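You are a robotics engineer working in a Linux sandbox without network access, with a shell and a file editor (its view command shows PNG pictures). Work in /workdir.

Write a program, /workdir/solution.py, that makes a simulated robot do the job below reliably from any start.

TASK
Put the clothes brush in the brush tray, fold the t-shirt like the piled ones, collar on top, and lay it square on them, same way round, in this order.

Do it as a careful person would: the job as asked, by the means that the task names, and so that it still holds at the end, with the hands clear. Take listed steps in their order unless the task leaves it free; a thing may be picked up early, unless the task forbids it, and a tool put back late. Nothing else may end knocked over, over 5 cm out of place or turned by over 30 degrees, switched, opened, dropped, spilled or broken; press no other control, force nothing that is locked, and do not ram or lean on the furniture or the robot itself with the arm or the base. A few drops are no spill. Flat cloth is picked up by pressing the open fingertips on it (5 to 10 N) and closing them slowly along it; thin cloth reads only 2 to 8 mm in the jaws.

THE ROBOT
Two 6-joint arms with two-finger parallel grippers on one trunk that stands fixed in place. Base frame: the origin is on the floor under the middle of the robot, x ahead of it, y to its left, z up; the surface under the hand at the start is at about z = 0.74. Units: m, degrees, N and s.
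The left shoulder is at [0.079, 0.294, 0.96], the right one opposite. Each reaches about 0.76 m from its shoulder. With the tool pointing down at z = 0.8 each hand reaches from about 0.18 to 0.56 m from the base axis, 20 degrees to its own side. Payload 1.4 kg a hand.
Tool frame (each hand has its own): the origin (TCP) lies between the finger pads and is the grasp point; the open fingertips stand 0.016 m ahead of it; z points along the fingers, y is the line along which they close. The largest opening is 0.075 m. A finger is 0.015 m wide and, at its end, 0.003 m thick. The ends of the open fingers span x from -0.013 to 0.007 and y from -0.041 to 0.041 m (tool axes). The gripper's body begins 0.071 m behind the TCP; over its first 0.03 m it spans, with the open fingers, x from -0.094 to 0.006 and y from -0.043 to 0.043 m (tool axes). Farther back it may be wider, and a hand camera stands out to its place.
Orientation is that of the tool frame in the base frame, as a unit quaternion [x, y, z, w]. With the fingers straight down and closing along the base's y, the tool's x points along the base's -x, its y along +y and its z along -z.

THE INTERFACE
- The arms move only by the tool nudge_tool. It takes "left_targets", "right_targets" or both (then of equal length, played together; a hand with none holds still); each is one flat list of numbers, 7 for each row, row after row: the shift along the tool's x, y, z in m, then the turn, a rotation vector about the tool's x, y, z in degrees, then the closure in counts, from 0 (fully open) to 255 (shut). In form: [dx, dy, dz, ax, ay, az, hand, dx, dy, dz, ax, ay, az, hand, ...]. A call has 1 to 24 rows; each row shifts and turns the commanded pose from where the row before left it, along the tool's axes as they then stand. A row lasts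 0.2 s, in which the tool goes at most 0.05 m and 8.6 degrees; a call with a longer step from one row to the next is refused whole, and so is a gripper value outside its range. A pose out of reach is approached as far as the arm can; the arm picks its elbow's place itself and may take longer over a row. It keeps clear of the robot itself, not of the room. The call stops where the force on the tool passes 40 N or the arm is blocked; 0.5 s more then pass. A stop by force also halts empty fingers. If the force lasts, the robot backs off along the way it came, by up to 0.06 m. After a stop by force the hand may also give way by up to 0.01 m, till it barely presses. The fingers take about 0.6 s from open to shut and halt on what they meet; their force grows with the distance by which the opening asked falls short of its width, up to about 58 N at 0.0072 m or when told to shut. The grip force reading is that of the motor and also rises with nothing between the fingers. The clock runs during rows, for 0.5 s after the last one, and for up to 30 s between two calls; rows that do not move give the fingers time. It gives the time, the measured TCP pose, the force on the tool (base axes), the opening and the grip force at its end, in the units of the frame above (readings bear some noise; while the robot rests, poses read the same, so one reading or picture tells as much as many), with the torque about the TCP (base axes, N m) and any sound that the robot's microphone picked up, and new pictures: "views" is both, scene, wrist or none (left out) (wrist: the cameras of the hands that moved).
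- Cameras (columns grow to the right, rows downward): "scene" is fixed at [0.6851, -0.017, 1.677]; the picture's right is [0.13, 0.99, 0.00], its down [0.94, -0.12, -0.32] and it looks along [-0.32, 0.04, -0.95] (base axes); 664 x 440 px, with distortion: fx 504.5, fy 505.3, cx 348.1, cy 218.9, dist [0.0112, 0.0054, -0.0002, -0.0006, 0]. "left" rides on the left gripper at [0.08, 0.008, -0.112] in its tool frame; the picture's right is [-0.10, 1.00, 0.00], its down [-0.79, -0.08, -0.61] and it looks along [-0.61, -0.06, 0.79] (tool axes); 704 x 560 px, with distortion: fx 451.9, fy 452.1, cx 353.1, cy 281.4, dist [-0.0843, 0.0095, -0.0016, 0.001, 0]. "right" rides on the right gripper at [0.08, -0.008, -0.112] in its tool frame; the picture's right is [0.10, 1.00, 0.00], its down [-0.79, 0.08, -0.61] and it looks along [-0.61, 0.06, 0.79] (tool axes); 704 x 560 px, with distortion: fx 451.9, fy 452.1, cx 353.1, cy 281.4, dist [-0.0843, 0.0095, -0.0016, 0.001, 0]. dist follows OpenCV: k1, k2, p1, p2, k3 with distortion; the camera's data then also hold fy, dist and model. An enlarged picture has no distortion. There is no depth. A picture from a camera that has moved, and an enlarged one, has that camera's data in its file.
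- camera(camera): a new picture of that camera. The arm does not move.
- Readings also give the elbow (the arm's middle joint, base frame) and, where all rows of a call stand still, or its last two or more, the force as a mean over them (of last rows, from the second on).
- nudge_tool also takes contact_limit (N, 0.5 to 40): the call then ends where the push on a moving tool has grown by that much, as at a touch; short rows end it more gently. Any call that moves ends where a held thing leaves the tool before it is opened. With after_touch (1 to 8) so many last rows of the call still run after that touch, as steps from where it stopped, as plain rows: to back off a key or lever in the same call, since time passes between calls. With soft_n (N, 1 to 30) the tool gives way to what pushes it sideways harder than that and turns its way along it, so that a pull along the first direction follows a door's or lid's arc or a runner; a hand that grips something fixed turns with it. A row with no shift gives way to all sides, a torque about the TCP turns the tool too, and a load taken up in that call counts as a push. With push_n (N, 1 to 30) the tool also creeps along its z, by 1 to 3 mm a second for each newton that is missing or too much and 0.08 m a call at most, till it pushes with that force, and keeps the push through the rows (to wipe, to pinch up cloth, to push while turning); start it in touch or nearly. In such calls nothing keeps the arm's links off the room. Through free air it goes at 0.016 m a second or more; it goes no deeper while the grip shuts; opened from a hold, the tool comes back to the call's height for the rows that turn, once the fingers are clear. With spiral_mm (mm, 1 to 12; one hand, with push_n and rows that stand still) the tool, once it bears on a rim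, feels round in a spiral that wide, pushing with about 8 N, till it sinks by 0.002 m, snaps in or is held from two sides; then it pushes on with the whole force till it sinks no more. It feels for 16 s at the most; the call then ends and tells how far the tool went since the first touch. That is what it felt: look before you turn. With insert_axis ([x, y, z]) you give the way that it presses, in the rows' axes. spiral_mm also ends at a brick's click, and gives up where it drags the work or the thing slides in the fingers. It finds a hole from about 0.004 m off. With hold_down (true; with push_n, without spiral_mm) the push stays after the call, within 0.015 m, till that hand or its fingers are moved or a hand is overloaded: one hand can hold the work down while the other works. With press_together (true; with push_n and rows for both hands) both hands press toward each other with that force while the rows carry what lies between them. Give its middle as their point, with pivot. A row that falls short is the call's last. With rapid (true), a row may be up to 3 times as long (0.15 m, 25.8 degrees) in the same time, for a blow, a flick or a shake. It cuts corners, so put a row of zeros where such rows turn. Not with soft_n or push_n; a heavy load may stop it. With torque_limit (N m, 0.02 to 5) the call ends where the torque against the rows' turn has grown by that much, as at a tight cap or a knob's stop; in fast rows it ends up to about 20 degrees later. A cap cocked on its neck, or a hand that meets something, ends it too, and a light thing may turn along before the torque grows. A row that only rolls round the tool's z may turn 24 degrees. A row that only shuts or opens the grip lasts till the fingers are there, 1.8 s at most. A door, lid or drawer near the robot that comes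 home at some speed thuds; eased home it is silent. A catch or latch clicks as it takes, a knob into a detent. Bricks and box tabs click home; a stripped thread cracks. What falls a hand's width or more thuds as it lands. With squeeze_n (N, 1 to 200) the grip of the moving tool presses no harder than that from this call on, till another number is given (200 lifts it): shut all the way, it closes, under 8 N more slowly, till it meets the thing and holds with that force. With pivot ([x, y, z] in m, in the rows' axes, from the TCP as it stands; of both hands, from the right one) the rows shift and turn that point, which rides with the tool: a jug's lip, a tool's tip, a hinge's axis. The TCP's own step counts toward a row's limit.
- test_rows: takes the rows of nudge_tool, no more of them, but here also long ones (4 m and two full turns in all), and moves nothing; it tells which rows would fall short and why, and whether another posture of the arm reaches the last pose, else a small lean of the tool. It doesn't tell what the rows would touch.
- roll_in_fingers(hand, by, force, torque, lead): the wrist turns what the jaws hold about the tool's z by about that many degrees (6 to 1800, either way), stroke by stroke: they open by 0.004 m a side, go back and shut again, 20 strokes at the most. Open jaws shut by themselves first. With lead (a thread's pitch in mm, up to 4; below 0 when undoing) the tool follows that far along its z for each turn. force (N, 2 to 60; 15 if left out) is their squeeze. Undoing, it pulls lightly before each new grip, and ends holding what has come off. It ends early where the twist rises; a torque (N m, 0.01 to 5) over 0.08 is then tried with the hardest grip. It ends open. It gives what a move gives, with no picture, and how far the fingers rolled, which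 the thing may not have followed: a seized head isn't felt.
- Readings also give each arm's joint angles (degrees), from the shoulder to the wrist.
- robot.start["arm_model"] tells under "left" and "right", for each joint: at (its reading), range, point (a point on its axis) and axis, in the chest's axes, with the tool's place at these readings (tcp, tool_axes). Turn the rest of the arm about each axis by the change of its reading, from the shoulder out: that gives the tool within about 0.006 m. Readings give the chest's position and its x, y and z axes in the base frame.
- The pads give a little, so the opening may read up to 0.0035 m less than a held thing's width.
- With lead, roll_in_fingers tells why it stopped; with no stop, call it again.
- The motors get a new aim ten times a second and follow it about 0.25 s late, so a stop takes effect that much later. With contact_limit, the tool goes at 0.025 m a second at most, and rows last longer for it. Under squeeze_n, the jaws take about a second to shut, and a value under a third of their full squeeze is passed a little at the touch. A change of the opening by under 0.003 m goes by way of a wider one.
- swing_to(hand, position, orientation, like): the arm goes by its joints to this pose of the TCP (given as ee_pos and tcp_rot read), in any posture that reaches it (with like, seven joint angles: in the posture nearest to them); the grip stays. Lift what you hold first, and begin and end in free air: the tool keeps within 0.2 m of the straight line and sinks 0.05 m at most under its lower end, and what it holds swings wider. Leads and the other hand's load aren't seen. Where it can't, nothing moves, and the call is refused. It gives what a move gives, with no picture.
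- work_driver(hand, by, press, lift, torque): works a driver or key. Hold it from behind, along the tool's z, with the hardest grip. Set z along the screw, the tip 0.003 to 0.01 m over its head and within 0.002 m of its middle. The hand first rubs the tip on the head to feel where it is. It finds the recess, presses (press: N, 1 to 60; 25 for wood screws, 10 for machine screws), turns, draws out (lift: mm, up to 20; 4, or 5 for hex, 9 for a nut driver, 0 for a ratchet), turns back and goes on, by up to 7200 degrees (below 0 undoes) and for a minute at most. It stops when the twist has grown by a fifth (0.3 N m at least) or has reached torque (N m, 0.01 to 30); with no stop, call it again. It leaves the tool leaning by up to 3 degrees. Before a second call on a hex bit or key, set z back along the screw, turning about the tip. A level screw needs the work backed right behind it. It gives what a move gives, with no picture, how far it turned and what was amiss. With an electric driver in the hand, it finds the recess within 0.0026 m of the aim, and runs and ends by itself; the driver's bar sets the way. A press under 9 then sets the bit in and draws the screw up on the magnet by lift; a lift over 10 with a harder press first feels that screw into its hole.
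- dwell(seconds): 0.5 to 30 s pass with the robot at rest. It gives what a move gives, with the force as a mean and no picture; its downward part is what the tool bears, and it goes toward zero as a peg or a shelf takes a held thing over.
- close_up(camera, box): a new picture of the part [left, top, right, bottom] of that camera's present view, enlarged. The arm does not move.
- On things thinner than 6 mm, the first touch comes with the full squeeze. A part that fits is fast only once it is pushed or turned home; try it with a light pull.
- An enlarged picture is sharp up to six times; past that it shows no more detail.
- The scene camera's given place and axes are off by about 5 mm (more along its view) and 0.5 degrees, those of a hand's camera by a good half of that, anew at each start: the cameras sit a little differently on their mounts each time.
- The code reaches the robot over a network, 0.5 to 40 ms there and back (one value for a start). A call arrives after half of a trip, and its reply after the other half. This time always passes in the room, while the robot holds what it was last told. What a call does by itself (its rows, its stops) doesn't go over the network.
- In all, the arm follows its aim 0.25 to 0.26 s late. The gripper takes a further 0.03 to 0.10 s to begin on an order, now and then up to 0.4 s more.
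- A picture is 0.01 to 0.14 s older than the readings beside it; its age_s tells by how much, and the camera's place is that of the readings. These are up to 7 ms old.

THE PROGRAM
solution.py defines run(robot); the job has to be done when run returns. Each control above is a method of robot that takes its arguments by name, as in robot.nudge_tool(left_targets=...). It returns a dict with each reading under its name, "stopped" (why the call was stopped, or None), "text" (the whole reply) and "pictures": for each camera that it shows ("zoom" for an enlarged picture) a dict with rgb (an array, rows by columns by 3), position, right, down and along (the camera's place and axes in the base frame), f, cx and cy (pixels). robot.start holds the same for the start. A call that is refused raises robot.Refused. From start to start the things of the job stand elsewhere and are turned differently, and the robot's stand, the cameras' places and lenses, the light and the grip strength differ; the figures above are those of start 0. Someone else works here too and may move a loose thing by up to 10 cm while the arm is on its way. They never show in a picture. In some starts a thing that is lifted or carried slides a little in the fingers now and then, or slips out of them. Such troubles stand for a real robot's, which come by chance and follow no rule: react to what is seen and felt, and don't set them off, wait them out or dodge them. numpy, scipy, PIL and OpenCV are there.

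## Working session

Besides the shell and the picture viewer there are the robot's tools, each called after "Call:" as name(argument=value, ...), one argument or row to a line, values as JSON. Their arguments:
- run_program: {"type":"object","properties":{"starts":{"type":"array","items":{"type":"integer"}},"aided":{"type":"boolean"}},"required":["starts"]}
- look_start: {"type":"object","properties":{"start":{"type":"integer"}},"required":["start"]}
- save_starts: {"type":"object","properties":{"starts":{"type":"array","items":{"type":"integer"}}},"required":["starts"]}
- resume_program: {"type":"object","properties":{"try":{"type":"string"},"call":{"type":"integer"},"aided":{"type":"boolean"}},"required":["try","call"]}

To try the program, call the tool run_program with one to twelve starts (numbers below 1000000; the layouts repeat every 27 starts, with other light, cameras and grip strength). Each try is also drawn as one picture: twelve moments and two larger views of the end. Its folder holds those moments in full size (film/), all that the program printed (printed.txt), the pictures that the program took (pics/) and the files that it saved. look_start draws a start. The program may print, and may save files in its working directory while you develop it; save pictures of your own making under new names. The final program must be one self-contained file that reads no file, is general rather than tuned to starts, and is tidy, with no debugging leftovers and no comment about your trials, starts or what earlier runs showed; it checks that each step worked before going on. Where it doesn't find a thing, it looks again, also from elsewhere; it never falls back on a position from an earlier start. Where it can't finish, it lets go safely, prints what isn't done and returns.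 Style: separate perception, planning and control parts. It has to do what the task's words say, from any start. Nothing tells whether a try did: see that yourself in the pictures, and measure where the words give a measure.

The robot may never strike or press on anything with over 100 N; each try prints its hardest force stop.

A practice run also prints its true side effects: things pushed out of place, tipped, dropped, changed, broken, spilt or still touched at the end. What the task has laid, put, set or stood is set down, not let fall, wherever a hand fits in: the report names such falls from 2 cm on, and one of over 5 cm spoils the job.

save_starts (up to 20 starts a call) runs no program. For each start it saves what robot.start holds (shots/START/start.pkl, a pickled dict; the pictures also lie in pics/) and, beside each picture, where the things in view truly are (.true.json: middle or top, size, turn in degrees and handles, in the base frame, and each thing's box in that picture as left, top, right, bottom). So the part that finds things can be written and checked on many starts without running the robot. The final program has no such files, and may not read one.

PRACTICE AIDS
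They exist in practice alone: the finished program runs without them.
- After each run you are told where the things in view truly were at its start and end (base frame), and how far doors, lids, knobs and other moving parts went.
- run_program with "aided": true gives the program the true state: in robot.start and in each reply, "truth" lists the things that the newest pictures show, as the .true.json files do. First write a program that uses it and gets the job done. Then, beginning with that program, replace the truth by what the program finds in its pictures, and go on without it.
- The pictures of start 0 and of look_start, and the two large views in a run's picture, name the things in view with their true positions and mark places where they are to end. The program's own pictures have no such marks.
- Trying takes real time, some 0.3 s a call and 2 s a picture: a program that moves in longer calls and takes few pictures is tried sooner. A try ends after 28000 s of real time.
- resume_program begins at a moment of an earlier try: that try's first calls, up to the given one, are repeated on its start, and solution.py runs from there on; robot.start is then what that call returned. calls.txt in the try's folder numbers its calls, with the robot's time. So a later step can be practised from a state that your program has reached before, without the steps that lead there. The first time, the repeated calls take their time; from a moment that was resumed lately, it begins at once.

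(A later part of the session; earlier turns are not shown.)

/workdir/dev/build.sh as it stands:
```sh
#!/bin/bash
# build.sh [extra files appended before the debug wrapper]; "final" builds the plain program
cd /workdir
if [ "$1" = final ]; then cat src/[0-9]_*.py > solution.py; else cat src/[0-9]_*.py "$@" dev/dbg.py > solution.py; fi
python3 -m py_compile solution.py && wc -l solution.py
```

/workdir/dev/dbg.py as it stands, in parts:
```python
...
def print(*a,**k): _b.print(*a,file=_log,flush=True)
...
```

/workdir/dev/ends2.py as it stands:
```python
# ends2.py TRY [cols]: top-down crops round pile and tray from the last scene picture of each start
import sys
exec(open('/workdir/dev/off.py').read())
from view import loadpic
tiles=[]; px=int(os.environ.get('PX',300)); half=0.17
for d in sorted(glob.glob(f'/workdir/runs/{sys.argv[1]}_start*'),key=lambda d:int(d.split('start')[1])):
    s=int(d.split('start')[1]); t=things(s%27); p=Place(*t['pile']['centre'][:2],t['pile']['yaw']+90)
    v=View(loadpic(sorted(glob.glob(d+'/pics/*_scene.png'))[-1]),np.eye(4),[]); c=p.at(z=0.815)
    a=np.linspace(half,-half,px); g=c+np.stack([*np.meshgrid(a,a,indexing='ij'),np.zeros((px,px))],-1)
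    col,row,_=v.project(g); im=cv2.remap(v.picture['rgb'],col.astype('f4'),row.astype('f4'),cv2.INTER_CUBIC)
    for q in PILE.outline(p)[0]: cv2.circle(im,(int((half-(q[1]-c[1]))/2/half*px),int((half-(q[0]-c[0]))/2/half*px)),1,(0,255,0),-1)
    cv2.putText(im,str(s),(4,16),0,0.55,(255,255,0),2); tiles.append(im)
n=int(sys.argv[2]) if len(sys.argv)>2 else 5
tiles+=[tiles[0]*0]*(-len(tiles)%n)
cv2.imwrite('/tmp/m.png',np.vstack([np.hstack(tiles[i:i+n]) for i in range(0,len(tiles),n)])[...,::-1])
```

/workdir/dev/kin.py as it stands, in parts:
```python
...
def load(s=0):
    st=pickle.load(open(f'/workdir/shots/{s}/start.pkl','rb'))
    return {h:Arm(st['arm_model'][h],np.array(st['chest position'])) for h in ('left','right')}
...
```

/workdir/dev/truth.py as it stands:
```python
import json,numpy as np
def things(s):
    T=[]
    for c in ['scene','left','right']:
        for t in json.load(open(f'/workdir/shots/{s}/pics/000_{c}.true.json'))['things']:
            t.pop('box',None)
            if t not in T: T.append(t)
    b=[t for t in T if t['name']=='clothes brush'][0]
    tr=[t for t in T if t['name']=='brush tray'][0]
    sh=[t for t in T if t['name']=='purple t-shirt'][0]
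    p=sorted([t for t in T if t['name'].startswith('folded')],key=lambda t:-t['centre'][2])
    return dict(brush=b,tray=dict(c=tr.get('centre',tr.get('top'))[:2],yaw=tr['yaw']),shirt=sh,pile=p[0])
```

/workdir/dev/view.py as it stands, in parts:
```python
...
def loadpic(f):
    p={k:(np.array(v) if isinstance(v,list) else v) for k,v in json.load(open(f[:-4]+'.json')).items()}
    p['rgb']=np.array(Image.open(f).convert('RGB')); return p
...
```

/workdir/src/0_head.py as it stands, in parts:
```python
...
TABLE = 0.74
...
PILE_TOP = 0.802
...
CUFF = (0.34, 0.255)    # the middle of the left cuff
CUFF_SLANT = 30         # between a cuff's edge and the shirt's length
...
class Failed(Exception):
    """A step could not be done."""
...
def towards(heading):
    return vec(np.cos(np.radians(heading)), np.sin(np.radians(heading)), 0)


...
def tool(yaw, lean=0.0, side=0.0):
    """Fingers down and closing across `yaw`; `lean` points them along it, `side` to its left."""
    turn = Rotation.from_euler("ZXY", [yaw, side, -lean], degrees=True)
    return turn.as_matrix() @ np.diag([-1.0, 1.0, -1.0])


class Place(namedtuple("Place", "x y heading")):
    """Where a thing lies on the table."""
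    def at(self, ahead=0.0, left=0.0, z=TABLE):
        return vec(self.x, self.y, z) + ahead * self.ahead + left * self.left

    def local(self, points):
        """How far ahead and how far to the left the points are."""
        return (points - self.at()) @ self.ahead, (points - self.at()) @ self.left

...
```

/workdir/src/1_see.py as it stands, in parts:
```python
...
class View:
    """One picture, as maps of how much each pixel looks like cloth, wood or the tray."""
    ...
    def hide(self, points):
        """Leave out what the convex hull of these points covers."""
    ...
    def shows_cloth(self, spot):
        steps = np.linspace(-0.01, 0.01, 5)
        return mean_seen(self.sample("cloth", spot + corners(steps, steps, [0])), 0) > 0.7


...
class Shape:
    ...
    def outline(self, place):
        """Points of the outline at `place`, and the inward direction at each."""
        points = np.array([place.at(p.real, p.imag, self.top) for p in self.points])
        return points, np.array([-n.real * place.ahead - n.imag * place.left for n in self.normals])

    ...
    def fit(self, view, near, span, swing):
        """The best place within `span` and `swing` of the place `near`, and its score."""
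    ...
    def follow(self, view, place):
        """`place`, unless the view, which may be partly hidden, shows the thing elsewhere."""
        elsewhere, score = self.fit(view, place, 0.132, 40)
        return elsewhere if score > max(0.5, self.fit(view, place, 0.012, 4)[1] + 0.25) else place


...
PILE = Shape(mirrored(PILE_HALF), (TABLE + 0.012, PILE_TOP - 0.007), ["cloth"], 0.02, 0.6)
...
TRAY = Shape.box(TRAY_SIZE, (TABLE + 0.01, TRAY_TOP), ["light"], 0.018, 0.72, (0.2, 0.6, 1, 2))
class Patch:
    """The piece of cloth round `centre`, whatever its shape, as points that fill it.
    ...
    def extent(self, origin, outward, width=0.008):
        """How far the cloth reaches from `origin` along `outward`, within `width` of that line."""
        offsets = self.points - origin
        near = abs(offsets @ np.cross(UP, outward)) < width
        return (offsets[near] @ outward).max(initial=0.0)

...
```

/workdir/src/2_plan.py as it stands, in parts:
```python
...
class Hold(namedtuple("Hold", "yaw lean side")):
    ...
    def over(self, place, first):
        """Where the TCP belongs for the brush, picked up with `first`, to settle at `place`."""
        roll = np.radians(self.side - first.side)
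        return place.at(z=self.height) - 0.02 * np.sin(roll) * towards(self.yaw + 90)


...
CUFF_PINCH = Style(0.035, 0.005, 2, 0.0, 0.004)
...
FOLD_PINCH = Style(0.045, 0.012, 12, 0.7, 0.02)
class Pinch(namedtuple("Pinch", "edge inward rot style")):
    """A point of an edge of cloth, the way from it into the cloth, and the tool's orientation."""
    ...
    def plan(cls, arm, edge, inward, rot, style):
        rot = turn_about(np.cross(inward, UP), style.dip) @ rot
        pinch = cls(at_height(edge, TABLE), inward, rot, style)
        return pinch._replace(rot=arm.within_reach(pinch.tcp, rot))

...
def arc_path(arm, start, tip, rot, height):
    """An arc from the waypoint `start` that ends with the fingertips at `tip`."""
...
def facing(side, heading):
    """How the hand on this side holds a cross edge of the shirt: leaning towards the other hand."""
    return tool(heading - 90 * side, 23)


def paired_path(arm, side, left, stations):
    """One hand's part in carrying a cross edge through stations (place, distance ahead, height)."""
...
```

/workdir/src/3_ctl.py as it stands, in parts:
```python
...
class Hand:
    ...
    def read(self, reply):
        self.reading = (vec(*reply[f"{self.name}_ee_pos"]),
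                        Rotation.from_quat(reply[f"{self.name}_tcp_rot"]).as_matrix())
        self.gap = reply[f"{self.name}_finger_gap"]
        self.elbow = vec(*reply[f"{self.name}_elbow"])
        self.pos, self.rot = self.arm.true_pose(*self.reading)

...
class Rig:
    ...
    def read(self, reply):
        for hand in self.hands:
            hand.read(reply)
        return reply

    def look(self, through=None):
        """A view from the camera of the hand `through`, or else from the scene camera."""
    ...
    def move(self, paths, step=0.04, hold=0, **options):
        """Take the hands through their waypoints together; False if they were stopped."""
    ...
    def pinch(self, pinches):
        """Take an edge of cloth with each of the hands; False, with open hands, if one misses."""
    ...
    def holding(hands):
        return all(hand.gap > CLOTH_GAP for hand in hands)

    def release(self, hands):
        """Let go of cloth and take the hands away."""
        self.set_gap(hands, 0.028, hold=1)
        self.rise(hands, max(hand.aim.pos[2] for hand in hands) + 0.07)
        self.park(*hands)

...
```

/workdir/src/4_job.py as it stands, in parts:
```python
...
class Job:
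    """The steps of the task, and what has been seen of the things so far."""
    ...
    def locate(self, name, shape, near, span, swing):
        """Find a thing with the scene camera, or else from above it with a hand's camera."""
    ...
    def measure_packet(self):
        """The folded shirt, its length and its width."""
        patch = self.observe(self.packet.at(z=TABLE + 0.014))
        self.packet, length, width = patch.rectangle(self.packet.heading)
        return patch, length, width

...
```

```bash
cd /workdir; cat > /tmp/x_a.py <<'E'
def _lay(self):
    rig = self.rig
    for _ in range(4):
        patch, length, width = self.measure_packet()
        packet, pinches = Place(*self.packet[:2], self.packet.heading - 180), {}
        for hand in rig.hands:
            half = patch.extent(packet.at(length / 2 - 0.03), hand.side * packet.left)
            inside = packet.at(0, hand.side * np.clip(half - 0.025, 0.07, 0.095))
            edge = inside + patch.extent(inside, packet.ahead) * packet.ahead
            pinches[hand] = Pinch.plan(hand.arm, edge, -packet.ahead,
                                       facing(hand.side, packet.heading), FOLD_PINCH)
        if rig.pinch(pinches):
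            break
    else:
        raise Failed("the folded t-shirt could not be pinched")
    lefts = {hand: packet.local(hand.aim.pos)[1] + hand.side * 0.002 for hand in rig.hands}
    high = PILE_TOP + length + 0.025
    pile = self.pile = PILE.follow(rig.look(), self.pile)
    far = length / 2 + 0.003
    stations = [(packet, length / 2 - 0.03, 0.87), (packet, 0.09, high - 0.02), (pile, far, high)]
    stations += [(pile, far - length * back, PILE_TOP + length * up) for back, up in
                 ((0, 0.92), (0.2, 0.7), (0.55, 0.42), (0.86, 0.16))]
    paths = {hand: paired_path(hand.arm, hand.side, left, stations) for hand, left in lefts.items()}
    if not (rig.move(paths, step=0.048) and rig.holding(lefts)):
        raise Failed("the t-shirt was not carried to the end of its way")
    rig.release(rig.hands)
Job.lay_packet=_lay
E
dev/build.sh /tmp/x_a.py
cat > dev/fin.py <<'E'
# fin.py TRY...: true end measures from aided debug runs
import pickle,glob,os,sys,numpy as np
for T in sys.argv[1:]:
  rows=[]
  for d in sorted(glob.glob(f'/workdir/runs/{T}_start*')):
    fs=sorted(glob.glob(d+'/v*_scene.pkl')); 
    def get(f):
        tr=pickle.load(open(f,'rb'))['truth']; s=[t for t in tr if t['name']=='purple t-shirt']; p=[t for t in tr if t['name'].startswith('folded')]
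        return s[0],max(p,key=lambda t:t['centre'][2])
    s,p=get(fs[-1]); s0,_=get(fs[-3]); c=np.array(s['own_corners']); c0=np.array(s0['own_corners']); o=np.array(p['centre']); n=np.array(s['neck'])-o
    r=[*(np.array(s['centre'])-o)[:2]*1e3,np.linalg.norm(c0[0]-c0[1])*1e3,np.linalg.norm(c[0]-c[1])*1e3,*(c[:2,1]-o[1])*1e3,*(c[:2,0]-o[0])*1e3,*n[:2]*1e3,(s['neck'][2]-0.802)*1e3,(c[:2,2].min()-0.802)*1e3,s['lies_open']*100,(s['top_z']-0.802)*1e3]; rows.append(r)
    print(os.path.basename(d)[4:].ljust(9),'ctr %4d %4d | hem %3d>%3d y %4d %4d x %4d %4d | neck %4d %4d z%3d | low %4d open %2d top %2d'%tuple(r))
  print(T,'mean     ','ctr %4d %4d | hem %3d>%3d y %4d %4d x %4d %4d | neck %4d %4d z%3d | low %4d open %2d top %2d'%tuple(np.mean(rows,0)))
E
python3 dev/fin.py 032
```

```text
1392 solution.py
start18   ctr   -4    5 | hem 135>204 y   91 -106 x  106   53 | neck  121    5 z  1 | low    9 open 30 top 41
start19   ctr   -7    6 | hem 141>156 y   69  -84 x   85  115 | neck  108   12 z  2 | low    5 open 28 top 37
start20   ctr    3    0 | hem 145>168 y   77  -90 x  103  111 | neck  121   -4 z -1 | low    2 open 28 top 31
start24   ctr   -7   11 | hem 134>113 y   67  -38 x  112   75 | neck  112    0 z  2 | low    7 open 26 top 47
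start31   ctr   -2   17 | hem 112>144 y   83  -60 x  110  108 | neck  120   18 z -1 | low    6 open 28 top 35
start43   ctr    5  -11 | hem 151>222 y  111 -109 x  107  113 | neck  124  -28 z  0 | low  -22 open 32 top 33
start6    ctr   -9    7 | hem 112>147 y   77  -70 x  111   98 | neck  107   -7 z  4 | low    6 open 28 top 37
start70   ctr   -9   -4 | hem 121>153 y   82  -68 x   59   70 | neck  104   -3 z  2 | low    3 open 28 top 44
start71   ctr    7    4 | hem  99>209 y   89 -112 x  146   97 | neck  121    6 z 10 | low  -28 open 31 top 36
032 mean      ctr   -2    4 | hem 128>168 y   83  -82 x  105   94 | neck  115    0 z  2 | low   -1 open 28 top 38
```

Call:
run_program(
  starts=[121,122,124,125,126,128],
  aided=true,
)

```text
start 121: the program ran to its end; ended at 176 s after 140 calls; force stops 0; side effects: none; picture: runs/044_start121/film.png
truly, at the start (base frame, m): clothes brush middle [0.47, 0.04, 0.761], turned -25.0 degrees; brush tray top [0.586, -0.294, 0.744], turned -65.0 degrees; purple t-shirt middle [0.469, 0.14, 0.742], its own corners (two of the hem, then the upper outer ends) [[0.209, -0.042, 0.742], [0.209, 0.322, 0.743], [0.596, 0.415, 0.743], [0.596, -0.135, 0.743]], the middle of its top edge [0.693, 0.14, 0.742], 100% lying open; folded purple t-shirt middle [0.327, -0.315, 0.792], turned -89.0 degrees; folded purple t-shirt middle [0.328, -0.314, 0.771], turned -88.0 degrees; folded purple t-shirt middle [0.331, -0.321, 0.75], turned -91.0 degrees; brush tray middle [0.586, -0.294, 0.752], turned -65.0 degrees
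truly, at the end (base frame, m): clothes brush middle [0.579, -0.298, 0.761], turned -64.0 degrees; brush tray top [0.586, -0.294, 0.744], turned -65.0 degrees; purple t-shirt middle [0.317, -0.318, 0.817], its own corners (two of the hem, then the upper outer ends) [[0.434, -0.255, 0.807], [0.436, -0.411, 0.81], [0.377, -0.327, 0.809], [0.368, -0.348, 0.815]], the middle of its top edge [0.428, -0.309, 0.812], 26% lying open; folded purple t-shirt middle [0.327, -0.315, 0.792], turned -89.0 degrees; folded purple t-shirt middle [0.328, -0.314, 0.771], turned -88.0 degrees; folded purple t-shirt middle [0.331, -0.321, 0.75], turned -91.0 degrees

start 122: the program ran to its end; ended at 151 s after 129 calls; force stops 0; side effects: none; picture: runs/044_start122/film.png
truly, at the start (base frame, m): clothes brush middle [0.465, 0.134, 0.761], turned 5.0 degrees; brush tray top [0.595, -0.227, 0.744], turned -72.0 degrees; purple t-shirt middle [0.469, 0.24, 0.742], its own corners (two of the hem, then the upper outer ends) [[0.209, 0.058, 0.742], [0.209, 0.422, 0.743], [0.596, 0.515, 0.743], [0.596, -0.035, 0.743]], the middle of its top edge [0.693, 0.24, 0.742], 100% lying open; folded purple t-shirt middle [0.334, -0.216, 0.792], turned -90.0 degrees; folded purple t-shirt middle [0.334, -0.214, 0.771], turned -89.0 degrees; folded purple t-shirt middle [0.337, -0.222, 0.75], turned -91.0 degrees; brush tray middle [0.595, -0.227, 0.752], turned -72.0 degrees
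truly, at the end (base frame, m): clothes brush middle [0.59, -0.218, 0.761], turned -72.0 degrees; brush tray top [0.595, -0.227, 0.744], turned -72.0 degrees; purple t-shirt middle [0.32, -0.206, 0.815], its own corners (two of the hem, then the upper outer ends) [[0.41, -0.146, 0.823], [0.415, -0.284, 0.823], [0.353, -0.179, 0.809], [0.356, -0.266, 0.812]], the middle of its top edge [0.441, -0.218, 0.806], 28% lying open; folded purple t-shirt middle [0.334, -0.216, 0.792], turned -90.0 degrees; folded purple t-shirt middle [0.334, -0.214, 0.771], turned -89.0 degrees; folded purple t-shirt middle [0.337, -0.222, 0.75], turned -91.0 degrees

start 124: the program ran to its end; ended at 178 s after 143 calls; force stops 0; side effects: none; picture: runs/044_start124/film.png
truly, at the start (base frame, m): clothes brush middle [0.47, 0.037, 0.761], turned -14.0 degrees; brush tray top [0.659, -0.282, 0.744], turned -106.0 degrees; purple t-shirt middle [0.469, 0.14, 0.742], its own corners (two of the hem, then the upper outer ends) [[0.209, -0.042, 0.742], [0.209, 0.322, 0.743], [0.596, 0.415, 0.743], [0.596, -0.135, 0.743]], the middle of its top edge [0.693, 0.14, 0.742], 100% lying open; folded purple t-shirt middle [0.331, -0.314, 0.792], turned -88.0 degrees; folded purple t-shirt middle [0.332, -0.312, 0.771], turned -87.0 degrees; folded purple t-shirt middle [0.336, -0.319, 0.75], turned -90.0 degrees; brush tray middle [0.659, -0.282, 0.752], turned -106.0 degrees
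truly, at the end (base frame, m): clothes brush middle [0.657, -0.29, 0.761], turned -105.0 degrees; brush tray top [0.659, -0.282, 0.744], turned -106.0 degrees; purple t-shirt middle [0.32, -0.329, 0.813], its own corners (two of the hem, then the upper outer ends) [[0.439, -0.222, 0.815], [0.413, -0.425, 0.78], [0.374, -0.3, 0.807], [0.369, -0.335, 0.811]], the middle of its top edge [0.444, -0.334, 0.804], 31% lying open; folded purple t-shirt middle [0.331, -0.314, 0.792], turned -88.0 degrees; folded purple t-shirt middle [0.332, -0.312, 0.771], turned -87.0 degrees; folded purple t-shirt middle [0.336, -0.319, 0.75], turned -90.0 degrees

start 125: the program ran to its end; ended at 167 s after 142 calls; force stops 0; side effects: none; picture: runs/044_start125/film.png
truly, at the start (base frame, m): clothes brush middle [0.47, 0.04, 0.761], turned -25.0 degrees; brush tray top [0.644, -0.334, 0.744], turned -93.0 degrees; purple t-shirt middle [0.469, 0.14, 0.742], its own corners (two of the hem, then the upper outer ends) [[0.209, -0.042, 0.742], [0.209, 0.322, 0.743], [0.596, 0.415, 0.743], [0.596, -0.135, 0.743]], the middle of its top edge [0.693, 0.14, 0.742], 100% lying open; folded purple t-shirt middle [0.331, -0.301, 0.792], turned -89.0 degrees; folded purple t-shirt middle [0.332, -0.299, 0.771], turned -88.0 degrees
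truly, at the end (base frame, m): clothes brush middle [0.646, -0.343, 0.761], turned -93.0 degrees; brush tray top [0.644, -0.334, 0.744], turned -93.0 degrees; purple t-shirt middle [0.323, -0.299, 0.814], its own corners (two of the hem, then the upper outer ends) [[0.457, -0.228, 0.818], [0.424, -0.397, 0.814], [0.373, -0.279, 0.807], [0.355, -0.313, 0.817]], the middle of its top edge [0.437, -0.301, 0.816], 29% lying open; folded purple t-shirt middle [0.331, -0.301, 0.792], turned -89.0 degrees; folded purple t-shirt middle [0.332, -0.299, 0.771], turned -88.0 degrees; folded purple t-shirt middle [0.335, -0.307, 0.75], turned -90.0 degrees

start 126: the program ran to its end; ended at 159 s after 129 calls; force stops 0; side effects: none; picture: runs/044_start126/film.png
truly, at the start (base frame, m): clothes brush middle [0.47, 0.14, 0.761], turned -25.0 degrees; brush tray top [0.621, -0.244, 0.744], turned -101.0 degrees; purple t-shirt middle [0.469, 0.24, 0.742], its own corners (two of the hem, then the upper outer ends) [[0.209, 0.058, 0.742], [0.209, 0.422, 0.743], [0.596, 0.515, 0.743], [0.596, -0.035, 0.743]], the middle of its top edge [0.693, 0.24, 0.742], 100% lying open; folded purple t-shirt middle [0.333, -0.228, 0.792], turned -91.0 degrees; folded purple t-shirt middle [0.331, -0.228, 0.771], turned -90.0 degrees; folded purple t-shirt middle [0.336, -0.235, 0.75], turned -92.0 degrees; brush tray middle [0.621, -0.244, 0.752], turned -101.0 degrees
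truly, at the end (base frame, m): clothes brush middle [0.627, -0.236, 0.761], turned -92.0 degrees; brush tray top [0.622, -0.244, 0.744], turned -101.0 degrees; purple t-shirt middle [0.325, -0.214, 0.814], its own corners (two of the hem, then the upper outer ends) [[0.445, -0.123, 0.812], [0.411, -0.299, 0.81], [0.36, -0.195, 0.807], [0.365, -0.271, 0.814]], the middle of its top edge [0.449, -0.23, 0.803], 29% lying open; folded purple t-shirt middle [0.333, -0.228, 0.792], turned -91.0 degrees; folded purple t-shirt middle [0.331, -0.228, 0.771], turned -90.0 degrees; folded purple t-shirt middle [0.336, -0.235, 0.75], turned -92.0 degrees

start 128: the program ran to its end; ended at 160 s after 131 calls; force stops 0; side effects: none; picture: runs/044_start128/film.png
truly, at the start (base frame, m): clothes brush middle [0.52, 0.09, 0.761], turned -25.0 degrees; brush tray top [0.643, -0.305, 0.744], turned -102.0 degrees; purple t-shirt middle [0.519, 0.19, 0.742], its own corners (two of the hem, then the upper outer ends) [[0.259, 0.008, 0.742], [0.259, 0.372, 0.743], [0.646, 0.465, 0.743], [0.646, -0.085, 0.743]], the middle of its top edge [0.743, 0.19, 0.742], 100% lying open; folded purple t-shirt middle [0.375, -0.238, 0.792], turned -89.0 degrees; folded purple t-shirt middle [0.376, -0.235, 0.771], turned -87.0 degrees; folded purple t-shirt middle [0.38, -0.243, 0.75], turned -90.0 degrees; brush tray middle [0.643, -0.305, 0.752], turned -102.0 degrees
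truly, at the end (base frame, m): clothes brush middle [0.643, -0.3, 0.761], turned -91.0 degrees; brush tray top [0.643, -0.305, 0.744], turned -102.0 degrees; purple t-shirt middle [0.376, -0.223, 0.815], its own corners (two of the hem, then the upper outer ends) [[0.465, -0.127, 0.795], [0.477, -0.297, 0.806], [0.413, -0.19, 0.819], [0.431, -0.241, 0.811]], the middle of its top edge [0.495, -0.234, 0.8], 28% lying open; folded purple t-shirt middle [0.375, -0.238, 0.792], turned -89.0 degrees; folded purple t-shirt middle [0.376, -0.235, 0.771], turned -87.0 degrees; folded purple t-shirt middle [0.38, -0.243, 0.75], turned -90.0 degrees
```

```bash
cd /workdir; dev/build.sh final; python3 dev/fin.py 044; PX=380 python3 dev/ends2.py 044 6
```

```text
1253 solution.py
start121  ctr  -10   -3 | hem 158>156 y   60  -95 x  106  108 | neck  100    6 z 10 | low    5 open 26 top 38
start122  ctr  -14   10 | hem 146>138 y   70  -67 x   75   80 | neck  106   -2 z  4 | low   20 open 28 top 39
start124  ctr  -11  -15 | hem 150>207 y   92 -110 x  107   81 | neck  112  -20 z  2 | low  -22 open 31 top 32
start125  ctr   -8    2 | hem 134>172 y   72  -96 x  126   92 | neck  105    0 z 13 | low   11 open 28 top 37
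start126  ctr   -8   14 | hem 151>179 y  105  -70 x  111   77 | neck  115   -2 z  1 | low    8 open 28 top 41
start128  ctr    1   14 | hem 133>170 y  110  -59 x   90  101 | neck  120    3 z -2 | low   -7 open 28 top 35
044 mean      ctr   -8    3 | hem 145>170 y   85  -83 x  103   90 | neck  110   -2 z  4 | low    2 open 28 top 37
```

View /tmp/m.png

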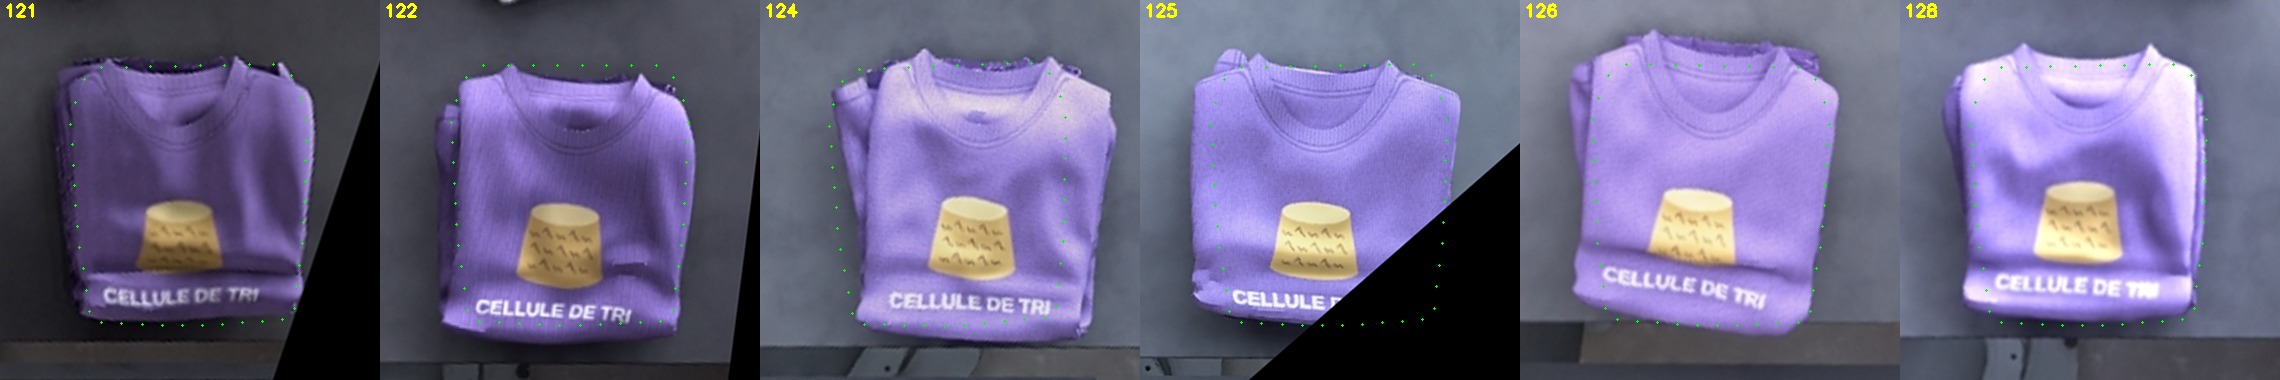

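```bash
cd /workdir; cat > dev/over.py <<'E'
# over.py TRY...: outline of the end heap (z=0.812) against the pile's own silhouette seen earlier by the same camera
import sys
exec(open('/workdir/dev/off.py').read())
from view import loadpic
for T in sys.argv[1:]:
  rows=[]
  for d in sorted(glob.glob(f'/workdir/runs/{T}_start*'),key=lambda d:int(d.split('start')[1])):
    s=int(d.split('start')[1]); t=things(s%27); p0=Place(*t['pile']['centre'][:2],t['pile']['yaw']+90)
    fs=sorted(glob.glob(d+'/pics/*_scene.png'))
    v0=View(loadpic(fs[1]),np.eye(4),[]); p=PILE.fit(v0,p0,0.03,6)[0]
    tr=Place(*t['tray']['c'],t['tray']['yaw'])
    v=View(loadpic(fs[-1]),np.eye(4),[]).hide(TRAY.outline(tr)[0]); pa=Patch([v],p.at(z=0.812)); a,l=p.local(pa.points)
    if len(pa.unseen)>30: continue
    def w(lo,hi): m=(a>lo)&(a<hi); return l[m].max(),-l[m].min()
    r=np.array([a.max(),-a.min(),l.max(),-l.min(),np.ptp(l),sum(w(-0.1,-0.07)),sum(w(0.04,0.08))])*1e3; rows.append(r)
    if os.environ.get('V'): print(s,'far %3d near %3d left %3d right %3d width %3d at fold %3d at collar %3d'%tuple(r))
  for n,f in (('mean',np.mean),('max ',np.max)): print(T,len(rows),n,'far %3d near %3d left %3d right %3d width %3d at fold %3d at collar %3d'%tuple(f(rows,0)))
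E
python3 dev/over.py 035 036 042 044
cat /tmp/x_a.py > /tmp/x_b.py; sed -i 's/(0.55, 0.42), (0.86, 0.16)/(0.57, 0.42), (0.89, 0.16)/' /tmp/x_b.py; cat >> /tmp/x_b.py <<'E'
HALF_WIDTH=0.097
def _sleeve(self, side, outline):
    rig, hand = self.rig, self.rig.left
    for attempt in range(4):
        shirt = self.shirt = self.locate("t-shirt", outline, self.shirt, 0.12, 20)
        yaw = shirt.heading + side * CUFF_SLANT
        style = CUFF_PINCH._replace(clear=CUFF_PINCH.clear - 0.006 * attempt)
        cuff = Pinch.plan(hand.arm, shirt.at(CUFF[0], side * CUFF[1]),
                          towards(yaw - side * 90), tool(yaw, 20), style)
        if rig.pinch({hand: cuff}):
            tip = shirt.at(CUFF[0] + 0.04, -side * 0.022, TABLE + 0.022)
            rot = tool(shirt.heading - side * CUFF_SLANT, 25)
            rig.move({hand: arc_path(hand.arm, hand.aim, tip, rot, 0.09)}, step=0.03)
            rig.release([hand])
            if not rig.look().shows_cloth(cuff.edge + 0.02 * cuff.inward):
                return
    raise Failed("a sleeve could not be folded in")
Job.fold_sleeve=_sleeve
E
dev/build.sh /tmp/x_b.py
```

```text
035 8 mean far 128 near 130 left 125 right 113 width 238 at fold 219 at collar 236
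035 8 max  far 136 near 137 left 137 right 124 width 252 at fold 228 at collar 252
036 7 mean far 133 near 124 left 124 right 111 width 235 at fold 213 at collar 234
036 7 max  far 144 near 135 left 133 right 123 width 252 at fold 222 at collar 252
042 9 mean far 129 near 131 left 127 right 118 width 245 at fold 220 at collar 244
042 9 max  far 134 near 138 left 142 right 138 width 270 at fold 228 at collar 270
044 5 mean far 126 near 132 left 125 right 117 width 243 at fold 215 at collar 242
044 5 max  far 133 near 139 left 136 right 137 width 255 at fold 219 at collar 255
1410 solution.py
```

Call:
run_program(
  starts=[121,122,124,125,126,128],
  aided=true,
)

```text
start 121: the program ran to its end; ended at 169 s after 141 calls; force stops 0; side effects: none; picture: runs/045_start121/film.png
truly, at the start (base frame, m): clothes brush middle [0.47, 0.04, 0.761], turned -25.0 degrees; brush tray top [0.586, -0.294, 0.744], turned -65.0 degrees; purple t-shirt middle [0.469, 0.14, 0.742], its own corners (two of the hem, then the upper outer ends) [[0.209, -0.042, 0.742], [0.209, 0.322, 0.743], [0.596, 0.415, 0.743], [0.596, -0.135, 0.743]], the middle of its top edge [0.693, 0.14, 0.742], 100% lying open; folded purple t-shirt middle [0.327, -0.315, 0.792], turned -89.0 degrees; folded purple t-shirt middle [0.328, -0.314, 0.771], turned -88.0 degrees; folded purple t-shirt middle [0.331, -0.321, 0.75], turned -91.0 degrees; brush tray middle [0.586, -0.294, 0.752], turned -65.0 degrees
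truly, at the end (base frame, m): clothes brush middle [0.58, -0.297, 0.761], turned -64.0 degrees; brush tray top [0.586, -0.294, 0.744], turned -65.0 degrees; purple t-shirt middle [0.324, -0.312, 0.817], its own corners (two of the hem, then the upper outer ends) [[0.417, -0.224, 0.804], [0.419, -0.419, 0.816], [0.364, -0.266, 0.822], [0.399, -0.358, 0.827]], the middle of its top edge [0.431, -0.295, 0.806], 26% lying open; folded purple t-shirt middle [0.327, -0.316, 0.792], turned -89.0 degrees; folded purple t-shirt middle [0.328, -0.314, 0.771], turned -88.0 degrees; folded purple t-shirt middle [0.331, -0.321, 0.75], turned -91.0 degrees

start 122: the program ran to its end; ended at 172 s after 143 calls; force stops 0; side effects: none; picture: runs/045_start122/film.png
truly, at the start (base frame, m): clothes brush middle [0.465, 0.134, 0.761], turned 5.0 degrees; brush tray top [0.595, -0.227, 0.744], turned -72.0 degrees; purple t-shirt middle [0.469, 0.24, 0.742], its own corners (two of the hem, then the upper outer ends) [[0.209, 0.058, 0.742], [0.209, 0.422, 0.743], [0.596, 0.515, 0.743], [0.596, -0.035, 0.743]], the middle of its top edge [0.693, 0.24, 0.742], 100% lying open; folded purple t-shirt middle [0.334, -0.216, 0.792], turned -90.0 degrees; folded purple t-shirt middle [0.334, -0.214, 0.771], turned -89.0 degrees; folded purple t-shirt middle [0.337, -0.222, 0.75], turned -91.0 degrees; brush tray middle [0.595, -0.227, 0.752], turned -72.0 degrees
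truly, at the end (base frame, m): clothes brush middle [0.589, -0.221, 0.761], turned -70.0 degrees; brush tray top [0.595, -0.227, 0.744], turned -72.0 degrees; purple t-shirt middle [0.323, -0.202, 0.816], its own corners (two of the hem, then the upper outer ends) [[0.412, -0.13, 0.804], [0.407, -0.252, 0.816], [0.364, -0.179, 0.809], [0.381, -0.272, 0.828]], the middle of its top edge [0.454, -0.21, 0.802], 28% lying open; folded purple t-shirt middle [0.334, -0.216, 0.792], turned -90.0 degrees; folded purple t-shirt middle [0.334, -0.214, 0.771], turned -89.0 degrees; folded purple t-shirt middle [0.337, -0.222, 0.75], turned -91.0 degrees

start 124: the program ran to its end; ended at 170 s after 143 calls; force stops 0; side effects: none; picture: runs/045_start124/film.png
truly, at the start (base frame, m): clothes brush middle [0.47, 0.037, 0.761], turned -14.0 degrees; brush tray top [0.659, -0.282, 0.744], turned -106.0 degrees; purple t-shirt middle [0.469, 0.14, 0.742], its own corners (two of the hem, then the upper outer ends) [[0.209, -0.042, 0.742], [0.209, 0.322, 0.743], [0.596, 0.415, 0.743], [0.596, -0.135, 0.743]], the middle of its top edge [0.693, 0.14, 0.742], 100% lying open; folded purple t-shirt middle [0.331, -0.314, 0.792], turned -88.0 degrees; folded purple t-shirt middle [0.332, -0.312, 0.771], turned -87.0 degrees; folded purple t-shirt middle [0.336, -0.319, 0.75], turned -90.0 degrees; brush tray middle [0.659, -0.282, 0.752], turned -106.0 degrees
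truly, at the end (base frame, m): clothes brush middle [0.648, -0.289, 0.761], turned -109.0 degrees; brush tray top [0.658, -0.282, 0.744], turned -106.0 degrees; purple t-shirt middle [0.316, -0.319, 0.815], its own corners (two of the hem, then the upper outer ends) [[0.415, -0.261, 0.809], [0.432, -0.389, 0.811], [0.381, -0.296, 0.807], [0.352, -0.381, 0.82]], the middle of its top edge [0.431, -0.307, 0.812], 26% lying open; folded purple t-shirt middle [0.331, -0.314, 0.792], turned -88.0 degrees; folded purple t-shirt middle [0.332, -0.312, 0.771], turned -87.0 degrees; folded purple t-shirt middle [0.336, -0.319, 0.75], turned -90.0 degrees

start 125: the program ran to its end; ended at 174 s after 141 calls; force stops 0; side effects: none; picture: runs/045_start125/film.png
truly, at the start (base frame, m): clothes brush middle [0.47, 0.04, 0.761], turned -25.0 degrees; brush tray top [0.644, -0.334, 0.744], turned -93.0 degrees; purple t-shirt middle [0.469, 0.14, 0.742], its own corners (two of the hem, then the upper outer ends) [[0.209, -0.042, 0.742], [0.209, 0.322, 0.743], [0.596, 0.415, 0.743], [0.596, -0.135, 0.743]], the middle of its top edge [0.693, 0.14, 0.742], 100% lying open; folded purple t-shirt middle [0.331, -0.301, 0.792], turned -89.0 degrees; folded purple t-shirt middle [0.332, -0.299, 0.771], turned -88.0 degrees
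truly, at the end (base frame, m): clothes brush middle [0.651, -0.342, 0.761], turned -92.0 degrees; brush tray top [0.644, -0.334, 0.744], turned -93.0 degrees; purple t-shirt middle [0.323, -0.297, 0.814], its own corners (two of the hem, then the upper outer ends) [[0.451, -0.247, 0.811], [0.446, -0.402, 0.802], [0.381, -0.27, 0.808], [0.364, -0.341, 0.812]], the middle of its top edge [0.432, -0.285, 0.814], 28% lying open; folded purple t-shirt middle [0.331, -0.301, 0.792], turned -89.0 degrees; folded purple t-shirt middle [0.332, -0.299, 0.771], turned -88.0 degrees; folded purple t-shirt middle [0.335, -0.307, 0.75], turned -90.0 degrees

start 126: the program ran to its end; ended at 170 s after 144 calls; force stops 0; side effects: none; picture: runs/045_start126/film.png
truly, at the start (base frame, m): clothes brush middle [0.47, 0.14, 0.761], turned -25.0 degrees; brush tray top [0.621, -0.244, 0.744], turned -101.0 degrees; purple t-shirt middle [0.469, 0.24, 0.742], its own corners (two of the hem, then the upper outer ends) [[0.209, 0.058, 0.742], [0.209, 0.422, 0.743], [0.596, 0.515, 0.743], [0.596, -0.035, 0.743]], the middle of its top edge [0.693, 0.24, 0.742], 100% lying open; folded purple t-shirt middle [0.333, -0.228, 0.792], turned -91.0 degrees; folded purple t-shirt middle [0.331, -0.228, 0.771], turned -90.0 degrees; folded purple t-shirt middle [0.336, -0.235, 0.75], turned -92.0 degrees; brush tray middle [0.621, -0.244, 0.752], turned -101.0 degrees
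truly, at the end (base frame, m): clothes brush middle [0.631, -0.238, 0.761], turned -92.0 degrees; brush tray top [0.621, -0.244, 0.744], turned -101.0 degrees; purple t-shirt middle [0.321, -0.215, 0.816], its own corners (two of the hem, then the upper outer ends) [[0.442, -0.162, 0.806], [0.433, -0.279, 0.816], [0.381, -0.187, 0.821], [0.351, -0.284, 0.817]], the middle of its top edge [0.436, -0.218, 0.812], 26% lying open; folded purple t-shirt middle [0.333, -0.228, 0.792], turned -91.0 degrees; folded purple t-shirt middle [0.331, -0.228, 0.771], turned -90.0 degrees; folded purple t-shirt middle [0.336, -0.235, 0.75], turned -92.0 degrees

start 128: the program ran to its end; ended at 208 s after 160 calls; force stops 0; side effects: none; picture: runs/045_start128/film.png
truly, at the start (base frame, m): clothes brush middle [0.52, 0.09, 0.761], turned -25.0 degrees; brush tray top [0.643, -0.305, 0.744], turned -102.0 degrees; purple t-shirt middle [0.519, 0.19, 0.742], its own corners (two of the hem, then the upper outer ends) [[0.259, 0.008, 0.742], [0.259, 0.372, 0.743], [0.646, 0.465, 0.743], [0.646, -0.085, 0.743]], the middle of its top edge [0.743, 0.19, 0.742], 100% lying open; folded purple t-shirt middle [0.375, -0.238, 0.792], turned -89.0 degrees; folded purple t-shirt middle [0.376, -0.235, 0.771], turned -87.0 degrees; folded purple t-shirt middle [0.38, -0.243, 0.75], turned -90.0 degrees; brush tray middle [0.643, -0.305, 0.752], turned -102.0 degrees
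truly, at the end (base frame, m): clothes brush middle [0.642, -0.297, 0.761], turned -89.0 degrees; brush tray top [0.644, -0.305, 0.744], turned -102.0 degrees; purple t-shirt middle [0.37, -0.235, 0.817], its own corners (two of the hem, then the upper outer ends) [[0.496, -0.184, 0.805], [0.454, -0.312, 0.805], [0.425, -0.18, 0.814], [0.421, -0.287, 0.827]], the middle of its top edge [0.486, -0.229, 0.805], 26% lying open; folded purple t-shirt middle [0.375, -0.238, 0.792], turned -89.0 degrees; folded purple t-shirt middle [0.376, -0.235, 0.771], turned -87.0 degrees; folded purple t-shirt middle [0.38, -0.243, 0.75], turned -90.0 degrees
```

```bash
cd /workdir; dev/build.sh final; python3 dev/fin.py 045; V=1 python3 dev/over.py 045; for s in 121 122 124 125 126 128; do echo $s; grep -E "measure_strip \(|rectangle" runs/045_start$s/log.txt | cut -c7-130 | uniq; done; PX=380 python3 dev/ends2.py 045 6
```

```text
1253 solution.py
start121  ctr   -3    4 | hem 113>195 y   92 -102 x   89   91 | neck  103   21 z  4 | low    2 open 26 top 39
start122  ctr  -11   13 | hem  86>122 y   86  -36 x   77   72 | neck  120    6 z  0 | low    2 open 28 top 32
start124  ctr  -15   -5 | hem  75>129 y   52  -75 x   83  100 | neck   99    7 z 10 | low    7 open 26 top 34
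start125  ctr   -8    4 | hem 105>155 y   53 -101 x  120  114 | neck  100   16 z 11 | low    0 open 28 top 32
start126  ctr  -12   13 | hem  84>117 y   66  -51 x  108   99 | neck  102   10 z 10 | low    4 open 26 top 32
start128  ctr   -5    3 | hem  57>134 y   53  -74 x  121   79 | neck  110    8 z  3 | low    3 open 26 top 38
045 mean      ctr   -9    5 | hem  87>142 y   67  -73 x  100   93 | neck  106   11 z  6 | low    3 open 26 top 35
121 far 119 near 125 left 124 right 118 width 243 at fold 201 at collar 243
122 far 134 near 138 left 126 right 101 width 228 at fold 203 at collar 228
124 far 123 near 138 left 114 right 114 width 228 at fold 195 at collar 228
126 far 130 near 139 left 121 right 102 width 223 at fold 207 at collar 223
128 far 127 near 133 left 112 right 108 width 221 at fold 198 at collar 215
045 5 mean far 127 near 134 left 119 right 109 width 229 at fold 201 at collar 227
045 5 max  far 134 near 139 left 126 right 118 width 243 at fold 207 at collar 243
121
measure_strip (0.220 0.151 0.0) L [90, 150, 144, 111, 90, 99, 105] R [87, 87, 90, 96, 96, 99, 102]
measure_strip (0.272 0.150 0.0) L [91, 151, 145, 112, 91, 97, 103] R [82, 85, 85, 91, 97, 100, 103]
measure_strip (0.276 0.150 0.0) L [105, 108, 99, 90, 93, 99, 102] R [78, 81, 84, 93, 96, 99, 105]
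rectangle (0.459 0.145 1.6) 0.248 x 0.217
rectangle (0.352 0.083 174.1) 0.247 x 0.215
rectangle (0.352 0.083 174.0) 0.247 x 0.215
122
measure_strip (0.210 0.257 -0.6) L [109, 145, 133, 89, 90, 100, 104] R [86, 88, 94, 96, 95, 97, 102]
measure_strip (0.277 0.253 -0.6) L [112, 148, 133, 92, 91, 101, 105] R [79, 85, 88, 93, 95, 97, 101]
measure_strip (0.277 0.254 -0.6) L [101, 101, 96, 93, 91, 99, 103] R [81, 84, 90, 95, 97, 99, 103]
rectangle (0.487 0.259 9.0) 0.251 x 0.210
rectangle (0.354 0.103 169.0) 0.252 x 0.211
rectangle (0.353 0.102 168.4) 0.253 x 0.209
124
measure_strip (0.207 0.145 -1.6) L [93, 136, 140, 94, 85, 96, 102] R [92, 95, 96, 98, 95, 95, 95]
measure_strip (0.278 0.139 -1.6) L [98, 144, 142, 99, 90, 99, 104] R [84, 89, 91, 92, 92, 92, 93]
measure_strip (0.280 0.141 -1.6) L [93, 93, 89, 87, 87, 96, 104] R [84, 89, 91, 95, 95, 95, 96]
rectangle (0.447 0.140 -2.1) 0.254 x 0.202
rectangle (0.336 0.073 176.2) 0.250 x 0.205
rectangle (0.336 0.073 175.2) 0.249 x 0.206
125
measure_strip (0.217 0.139 -2.2) L [56, 132, 166, 142, 86, 96, 103] R [76, 81, 85, 88, 93, 95, 98]
measure_strip (0.276 0.135 -2.2) L [55, 131, 165, 138, 85, 95, 98] R [77, 82, 86, 89, 95, 97, 99]
measure_strip (0.273 0.136 -2.2) L [100, 101, 103, 102, 98, 98, 96] R [79, 84, 86, 89, 97, 96, 99]
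rectangle (0.451 0.135 0.0) 0.249 x 0.216
rectangle (0.358 0.077 173.3) 0.250 x 0.206
rectangle (0.357 0.077 173.0) 0.252 x 0.206
126
measure_strip (0.210 0.251 0.0) L [98, 146, 149, 104, 92, 101, 104] R [87, 90, 93, 96, 96, 96, 96]
measure_strip (0.283 0.249 0.0) L [106, 148, 142, 100, 91, 103, 109] R [85, 91, 91, 94, 94, 94, 97]
measure_strip (0.284 0.252 0.0) L [99, 96, 93, 90, 90, 99, 105] R [87, 93, 96, 96, 99, 99, 99]
rectangle (0.468 0.258 1.8) 0.251 x 0.204
rectangle (0.352 0.084 167.3) 0.244 x 0.206
rectangle (0.352 0.085 167.6) 0.244 x 0.206
128
measure_strip (0.272 0.189 -0.6) L [106, 151, 146, 104, 91, 98, 102] R [100, 139, 156, 96, 89, 96, 104]
measure_strip (0.267 0.187 -0.6) L [104, 152, 150, 108, 89, 99, 103] R [81, 87, 92, 92, 96, 98, 103]
measure_strip (0.268 0.188 -0.6) L [111, 114, 96, 88, 89, 99, 103] R [83, 89, 92, 94, 96, 98, 103]
measure_strip (0.260 0.187 -0.6) L [99, 102, 100, 95, 93, 97, 104] R [77, 80, 85, 88, 96, 97, 102]
rectangle (0.457 0.187 1.6) 0.256 x 0.217
rectangle (0.354 0.102 168.7) 0.258 x 0.208
rectangle (0.356 0.104 171.9) 0.253 x 0.209
```

View /tmp/m.png

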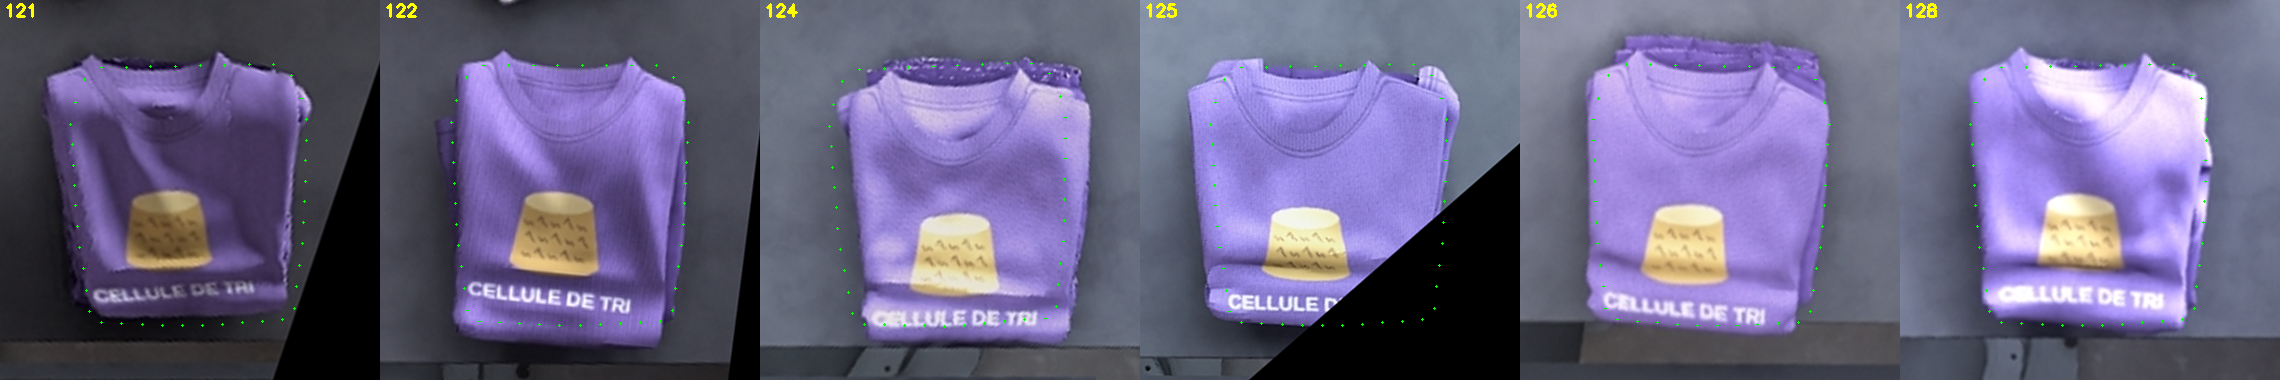

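```bash
cd /workdir; for d in runs/044_start* runs/045_start*; do echo -n "${d##*_} "; awk '/===== lay_packet/{p=1} p&&/fit PILE/{printf "%s ", $0}' $d/log.txt | sed 's/ *fit PILE ([^)]*) -> / /g'; awk '/===== lay_packet/{p=1} p&&/carry|_lay<stack/&&/nudge </&&!/pinch|release/{printf "%s ",$4}' $d/log.txt; grep -h overhang $d/log.txt; done; awk '/===== lay_packet/{p=1} p' runs/045_start124/log.txt | grep -vE "TRUE" | tail -32 | cut -c1-140
```

```text
start121  (0.328 -0.306 0.8) 0.80 (0.328 -0.306 -0.3) 0.84 t=169.9 t=170.6       overhang [0.004 0.001 0.    0.008]
start122  (0.333 -0.208 0.6) 0.68 (0.333 -0.208 0.8) 0.68 t=144.7 t=145.6       overhang [0.01  0.01  0.017 0.   ]
start124  (0.328 -0.316 -0.6) 0.89 (0.327 -0.315 -0.2) 0.88 t=166.8 t=167.8       overhang [0.005 0.008 0.01  0.026]
start125  (0.330 -0.301 -0.2) 0.68 (0.329 -0.301 -0.5) 0.68 t=160.5 t=161.7       overhang [0.013 0.001 0.013 0.014]
start126  (0.337 -0.224 -1.8) 0.81 (0.337 -0.224 -2.4) 0.82 t=147.5 t=148.4       overhang [0.004 0.005 0.027 0.   ]
start128  (0.374 -0.239 0.6) 0.80 (0.374 -0.239 0.2) 0.80 t=148.8 t=149.6       overhang [0.019 0.    0.025 0.   ]
start121  (0.330 -0.306 1.3) 0.80 (0.329 -0.306 0.9) 0.83 t=162.8 t=163.5       overhang [0.007 0.    0.009 0.006]
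start122  (0.332 -0.207 0.6) 0.65 (0.333 -0.207 0.3) 0.65 t=165.1 t=165.8       overhang [0.021 0.01  0.02  0.   ]
start124  (0.327 -0.317 0.0) 0.90 (0.327 -0.314 0.8) 0.84 t=163.4 t=164.2       overhang [0.003 0.008 0.006 0.002]
start125  (0.329 -0.301 -1.0) 0.60 (0.329 -0.300 -0.9) 0.61 t=167.3 t=168.1       overhang [0.003 0.001 0.013 0.012]
start126  (0.337 -0.224 -1.8) 0.82 (0.337 -0.225 -2.5) 0.81 t=162.7 t=163.4       overhang [0.001 0.005 0.013 0.   ]
start128  (0.378 -0.236 1.3) 0.79 (0.376 -0.236 0.3) 0.82 t=202.2 t=202.9       overhang [0.012 0.005 0.004 0.   ]
       r [ 0.45  -0.018  0.766] e[-2  1  3] a0 F[0 0 2] gap 0.0451
[133] nudge <press<touch_down<pinch t=154.2 real=628 
       l [0.459 0.145 0.758] e[-3 -1 -5] a1 F[ 5 -1  8] gap 0.0442
       r [ 0.448 -0.017  0.761] e[-4  2 -2] a0 F[ 4  0 13] gap 0.0446
[134] nudge <press<touch_down<pinch t=155.5 real=639 
       l [0.459 0.145 0.758] e[-3 -1  0] a1 F[2 0 9] gap 0.0442
       r [ 0.449 -0.017  0.761] e[-3  2  0] a0 F[-5 -3  6] gap 0.0447
[135] nudge <press<pinch<_lay t=157.8 real=663 
       l [0.445 0.145 0.758] e[-1 -3  0] a1 F[6 0 8] gap 0.0066
       r [ 0.438 -0.011  0.763] e[1 6 2] a2 F[-2 -1  6] gap 0.0075
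[136] cam scene <_lay<stack_shirt
     fit PILE (0.327 -0.316 0.3) -> (0.327 -0.317 0.0) 0.90
     fit PILE (0.327 -0.316 0.3) -> (0.327 -0.314 0.8) 0.84
[137] nudge <_lay<stack_shirt t=163.4 real=715 
       l [ 0.258 -0.239  0.863] e[-1 -7 -1] a2 F[0 0 2] gap 0.0057
       r [ 0.254 -0.392  0.86 ] e[-6  8 -3] a2 F[ 3  1 -1] gap 0.0066
[138] nudge <_lay<stack_shirt t=164.2 real=725 
       l [ 0.232 -0.24   0.843] e[ 0 -8  1] a2 F[-2  4  2] gap 0.0057
       r [ 0.23  -0.393  0.838] e[-3  8 -3] a3 F[3 1 0] gap 0.0066
[139] nudge <set_gap<release<_lay t=165.4 real=735 
       l [ 0.23  -0.236  0.84 ] e[-3 -4 -2] a1 F[-3 10  0] gap 0.0279
       r [ 0.23  -0.4    0.838] e[-3  1 -4] a1 F[1 0 1] gap 0.0277
[140] nudge <rise<release<_lay t=166.4 real=742 
       l [ 0.232 -0.236  0.904] e[ 0 -4 -8] a1 F[ 1 -3 -2] gap 0.0279
       r [ 0.235 -0.403  0.908] e[ 1 -2 -4] a1 F[ 1  0 -1] gap 0.0277
[141] swing <fly<park<release t=168.6 real=745 
       l [0.24  0.537 0.949] e[ 0 -3 -1] a2 F[3 3 1] gap 0.0279
[142] swing <fly<park<release t=170.0 real=746 
       r [ 0.238 -0.539  0.95 ] e[-2  1  0] a3 F[-2  4 -1] gap 0.0277
[143] cam scene <stack_shirt
     patch 6528 unseen 0
      overhang [0.003 0.008 0.006 0.002]
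```

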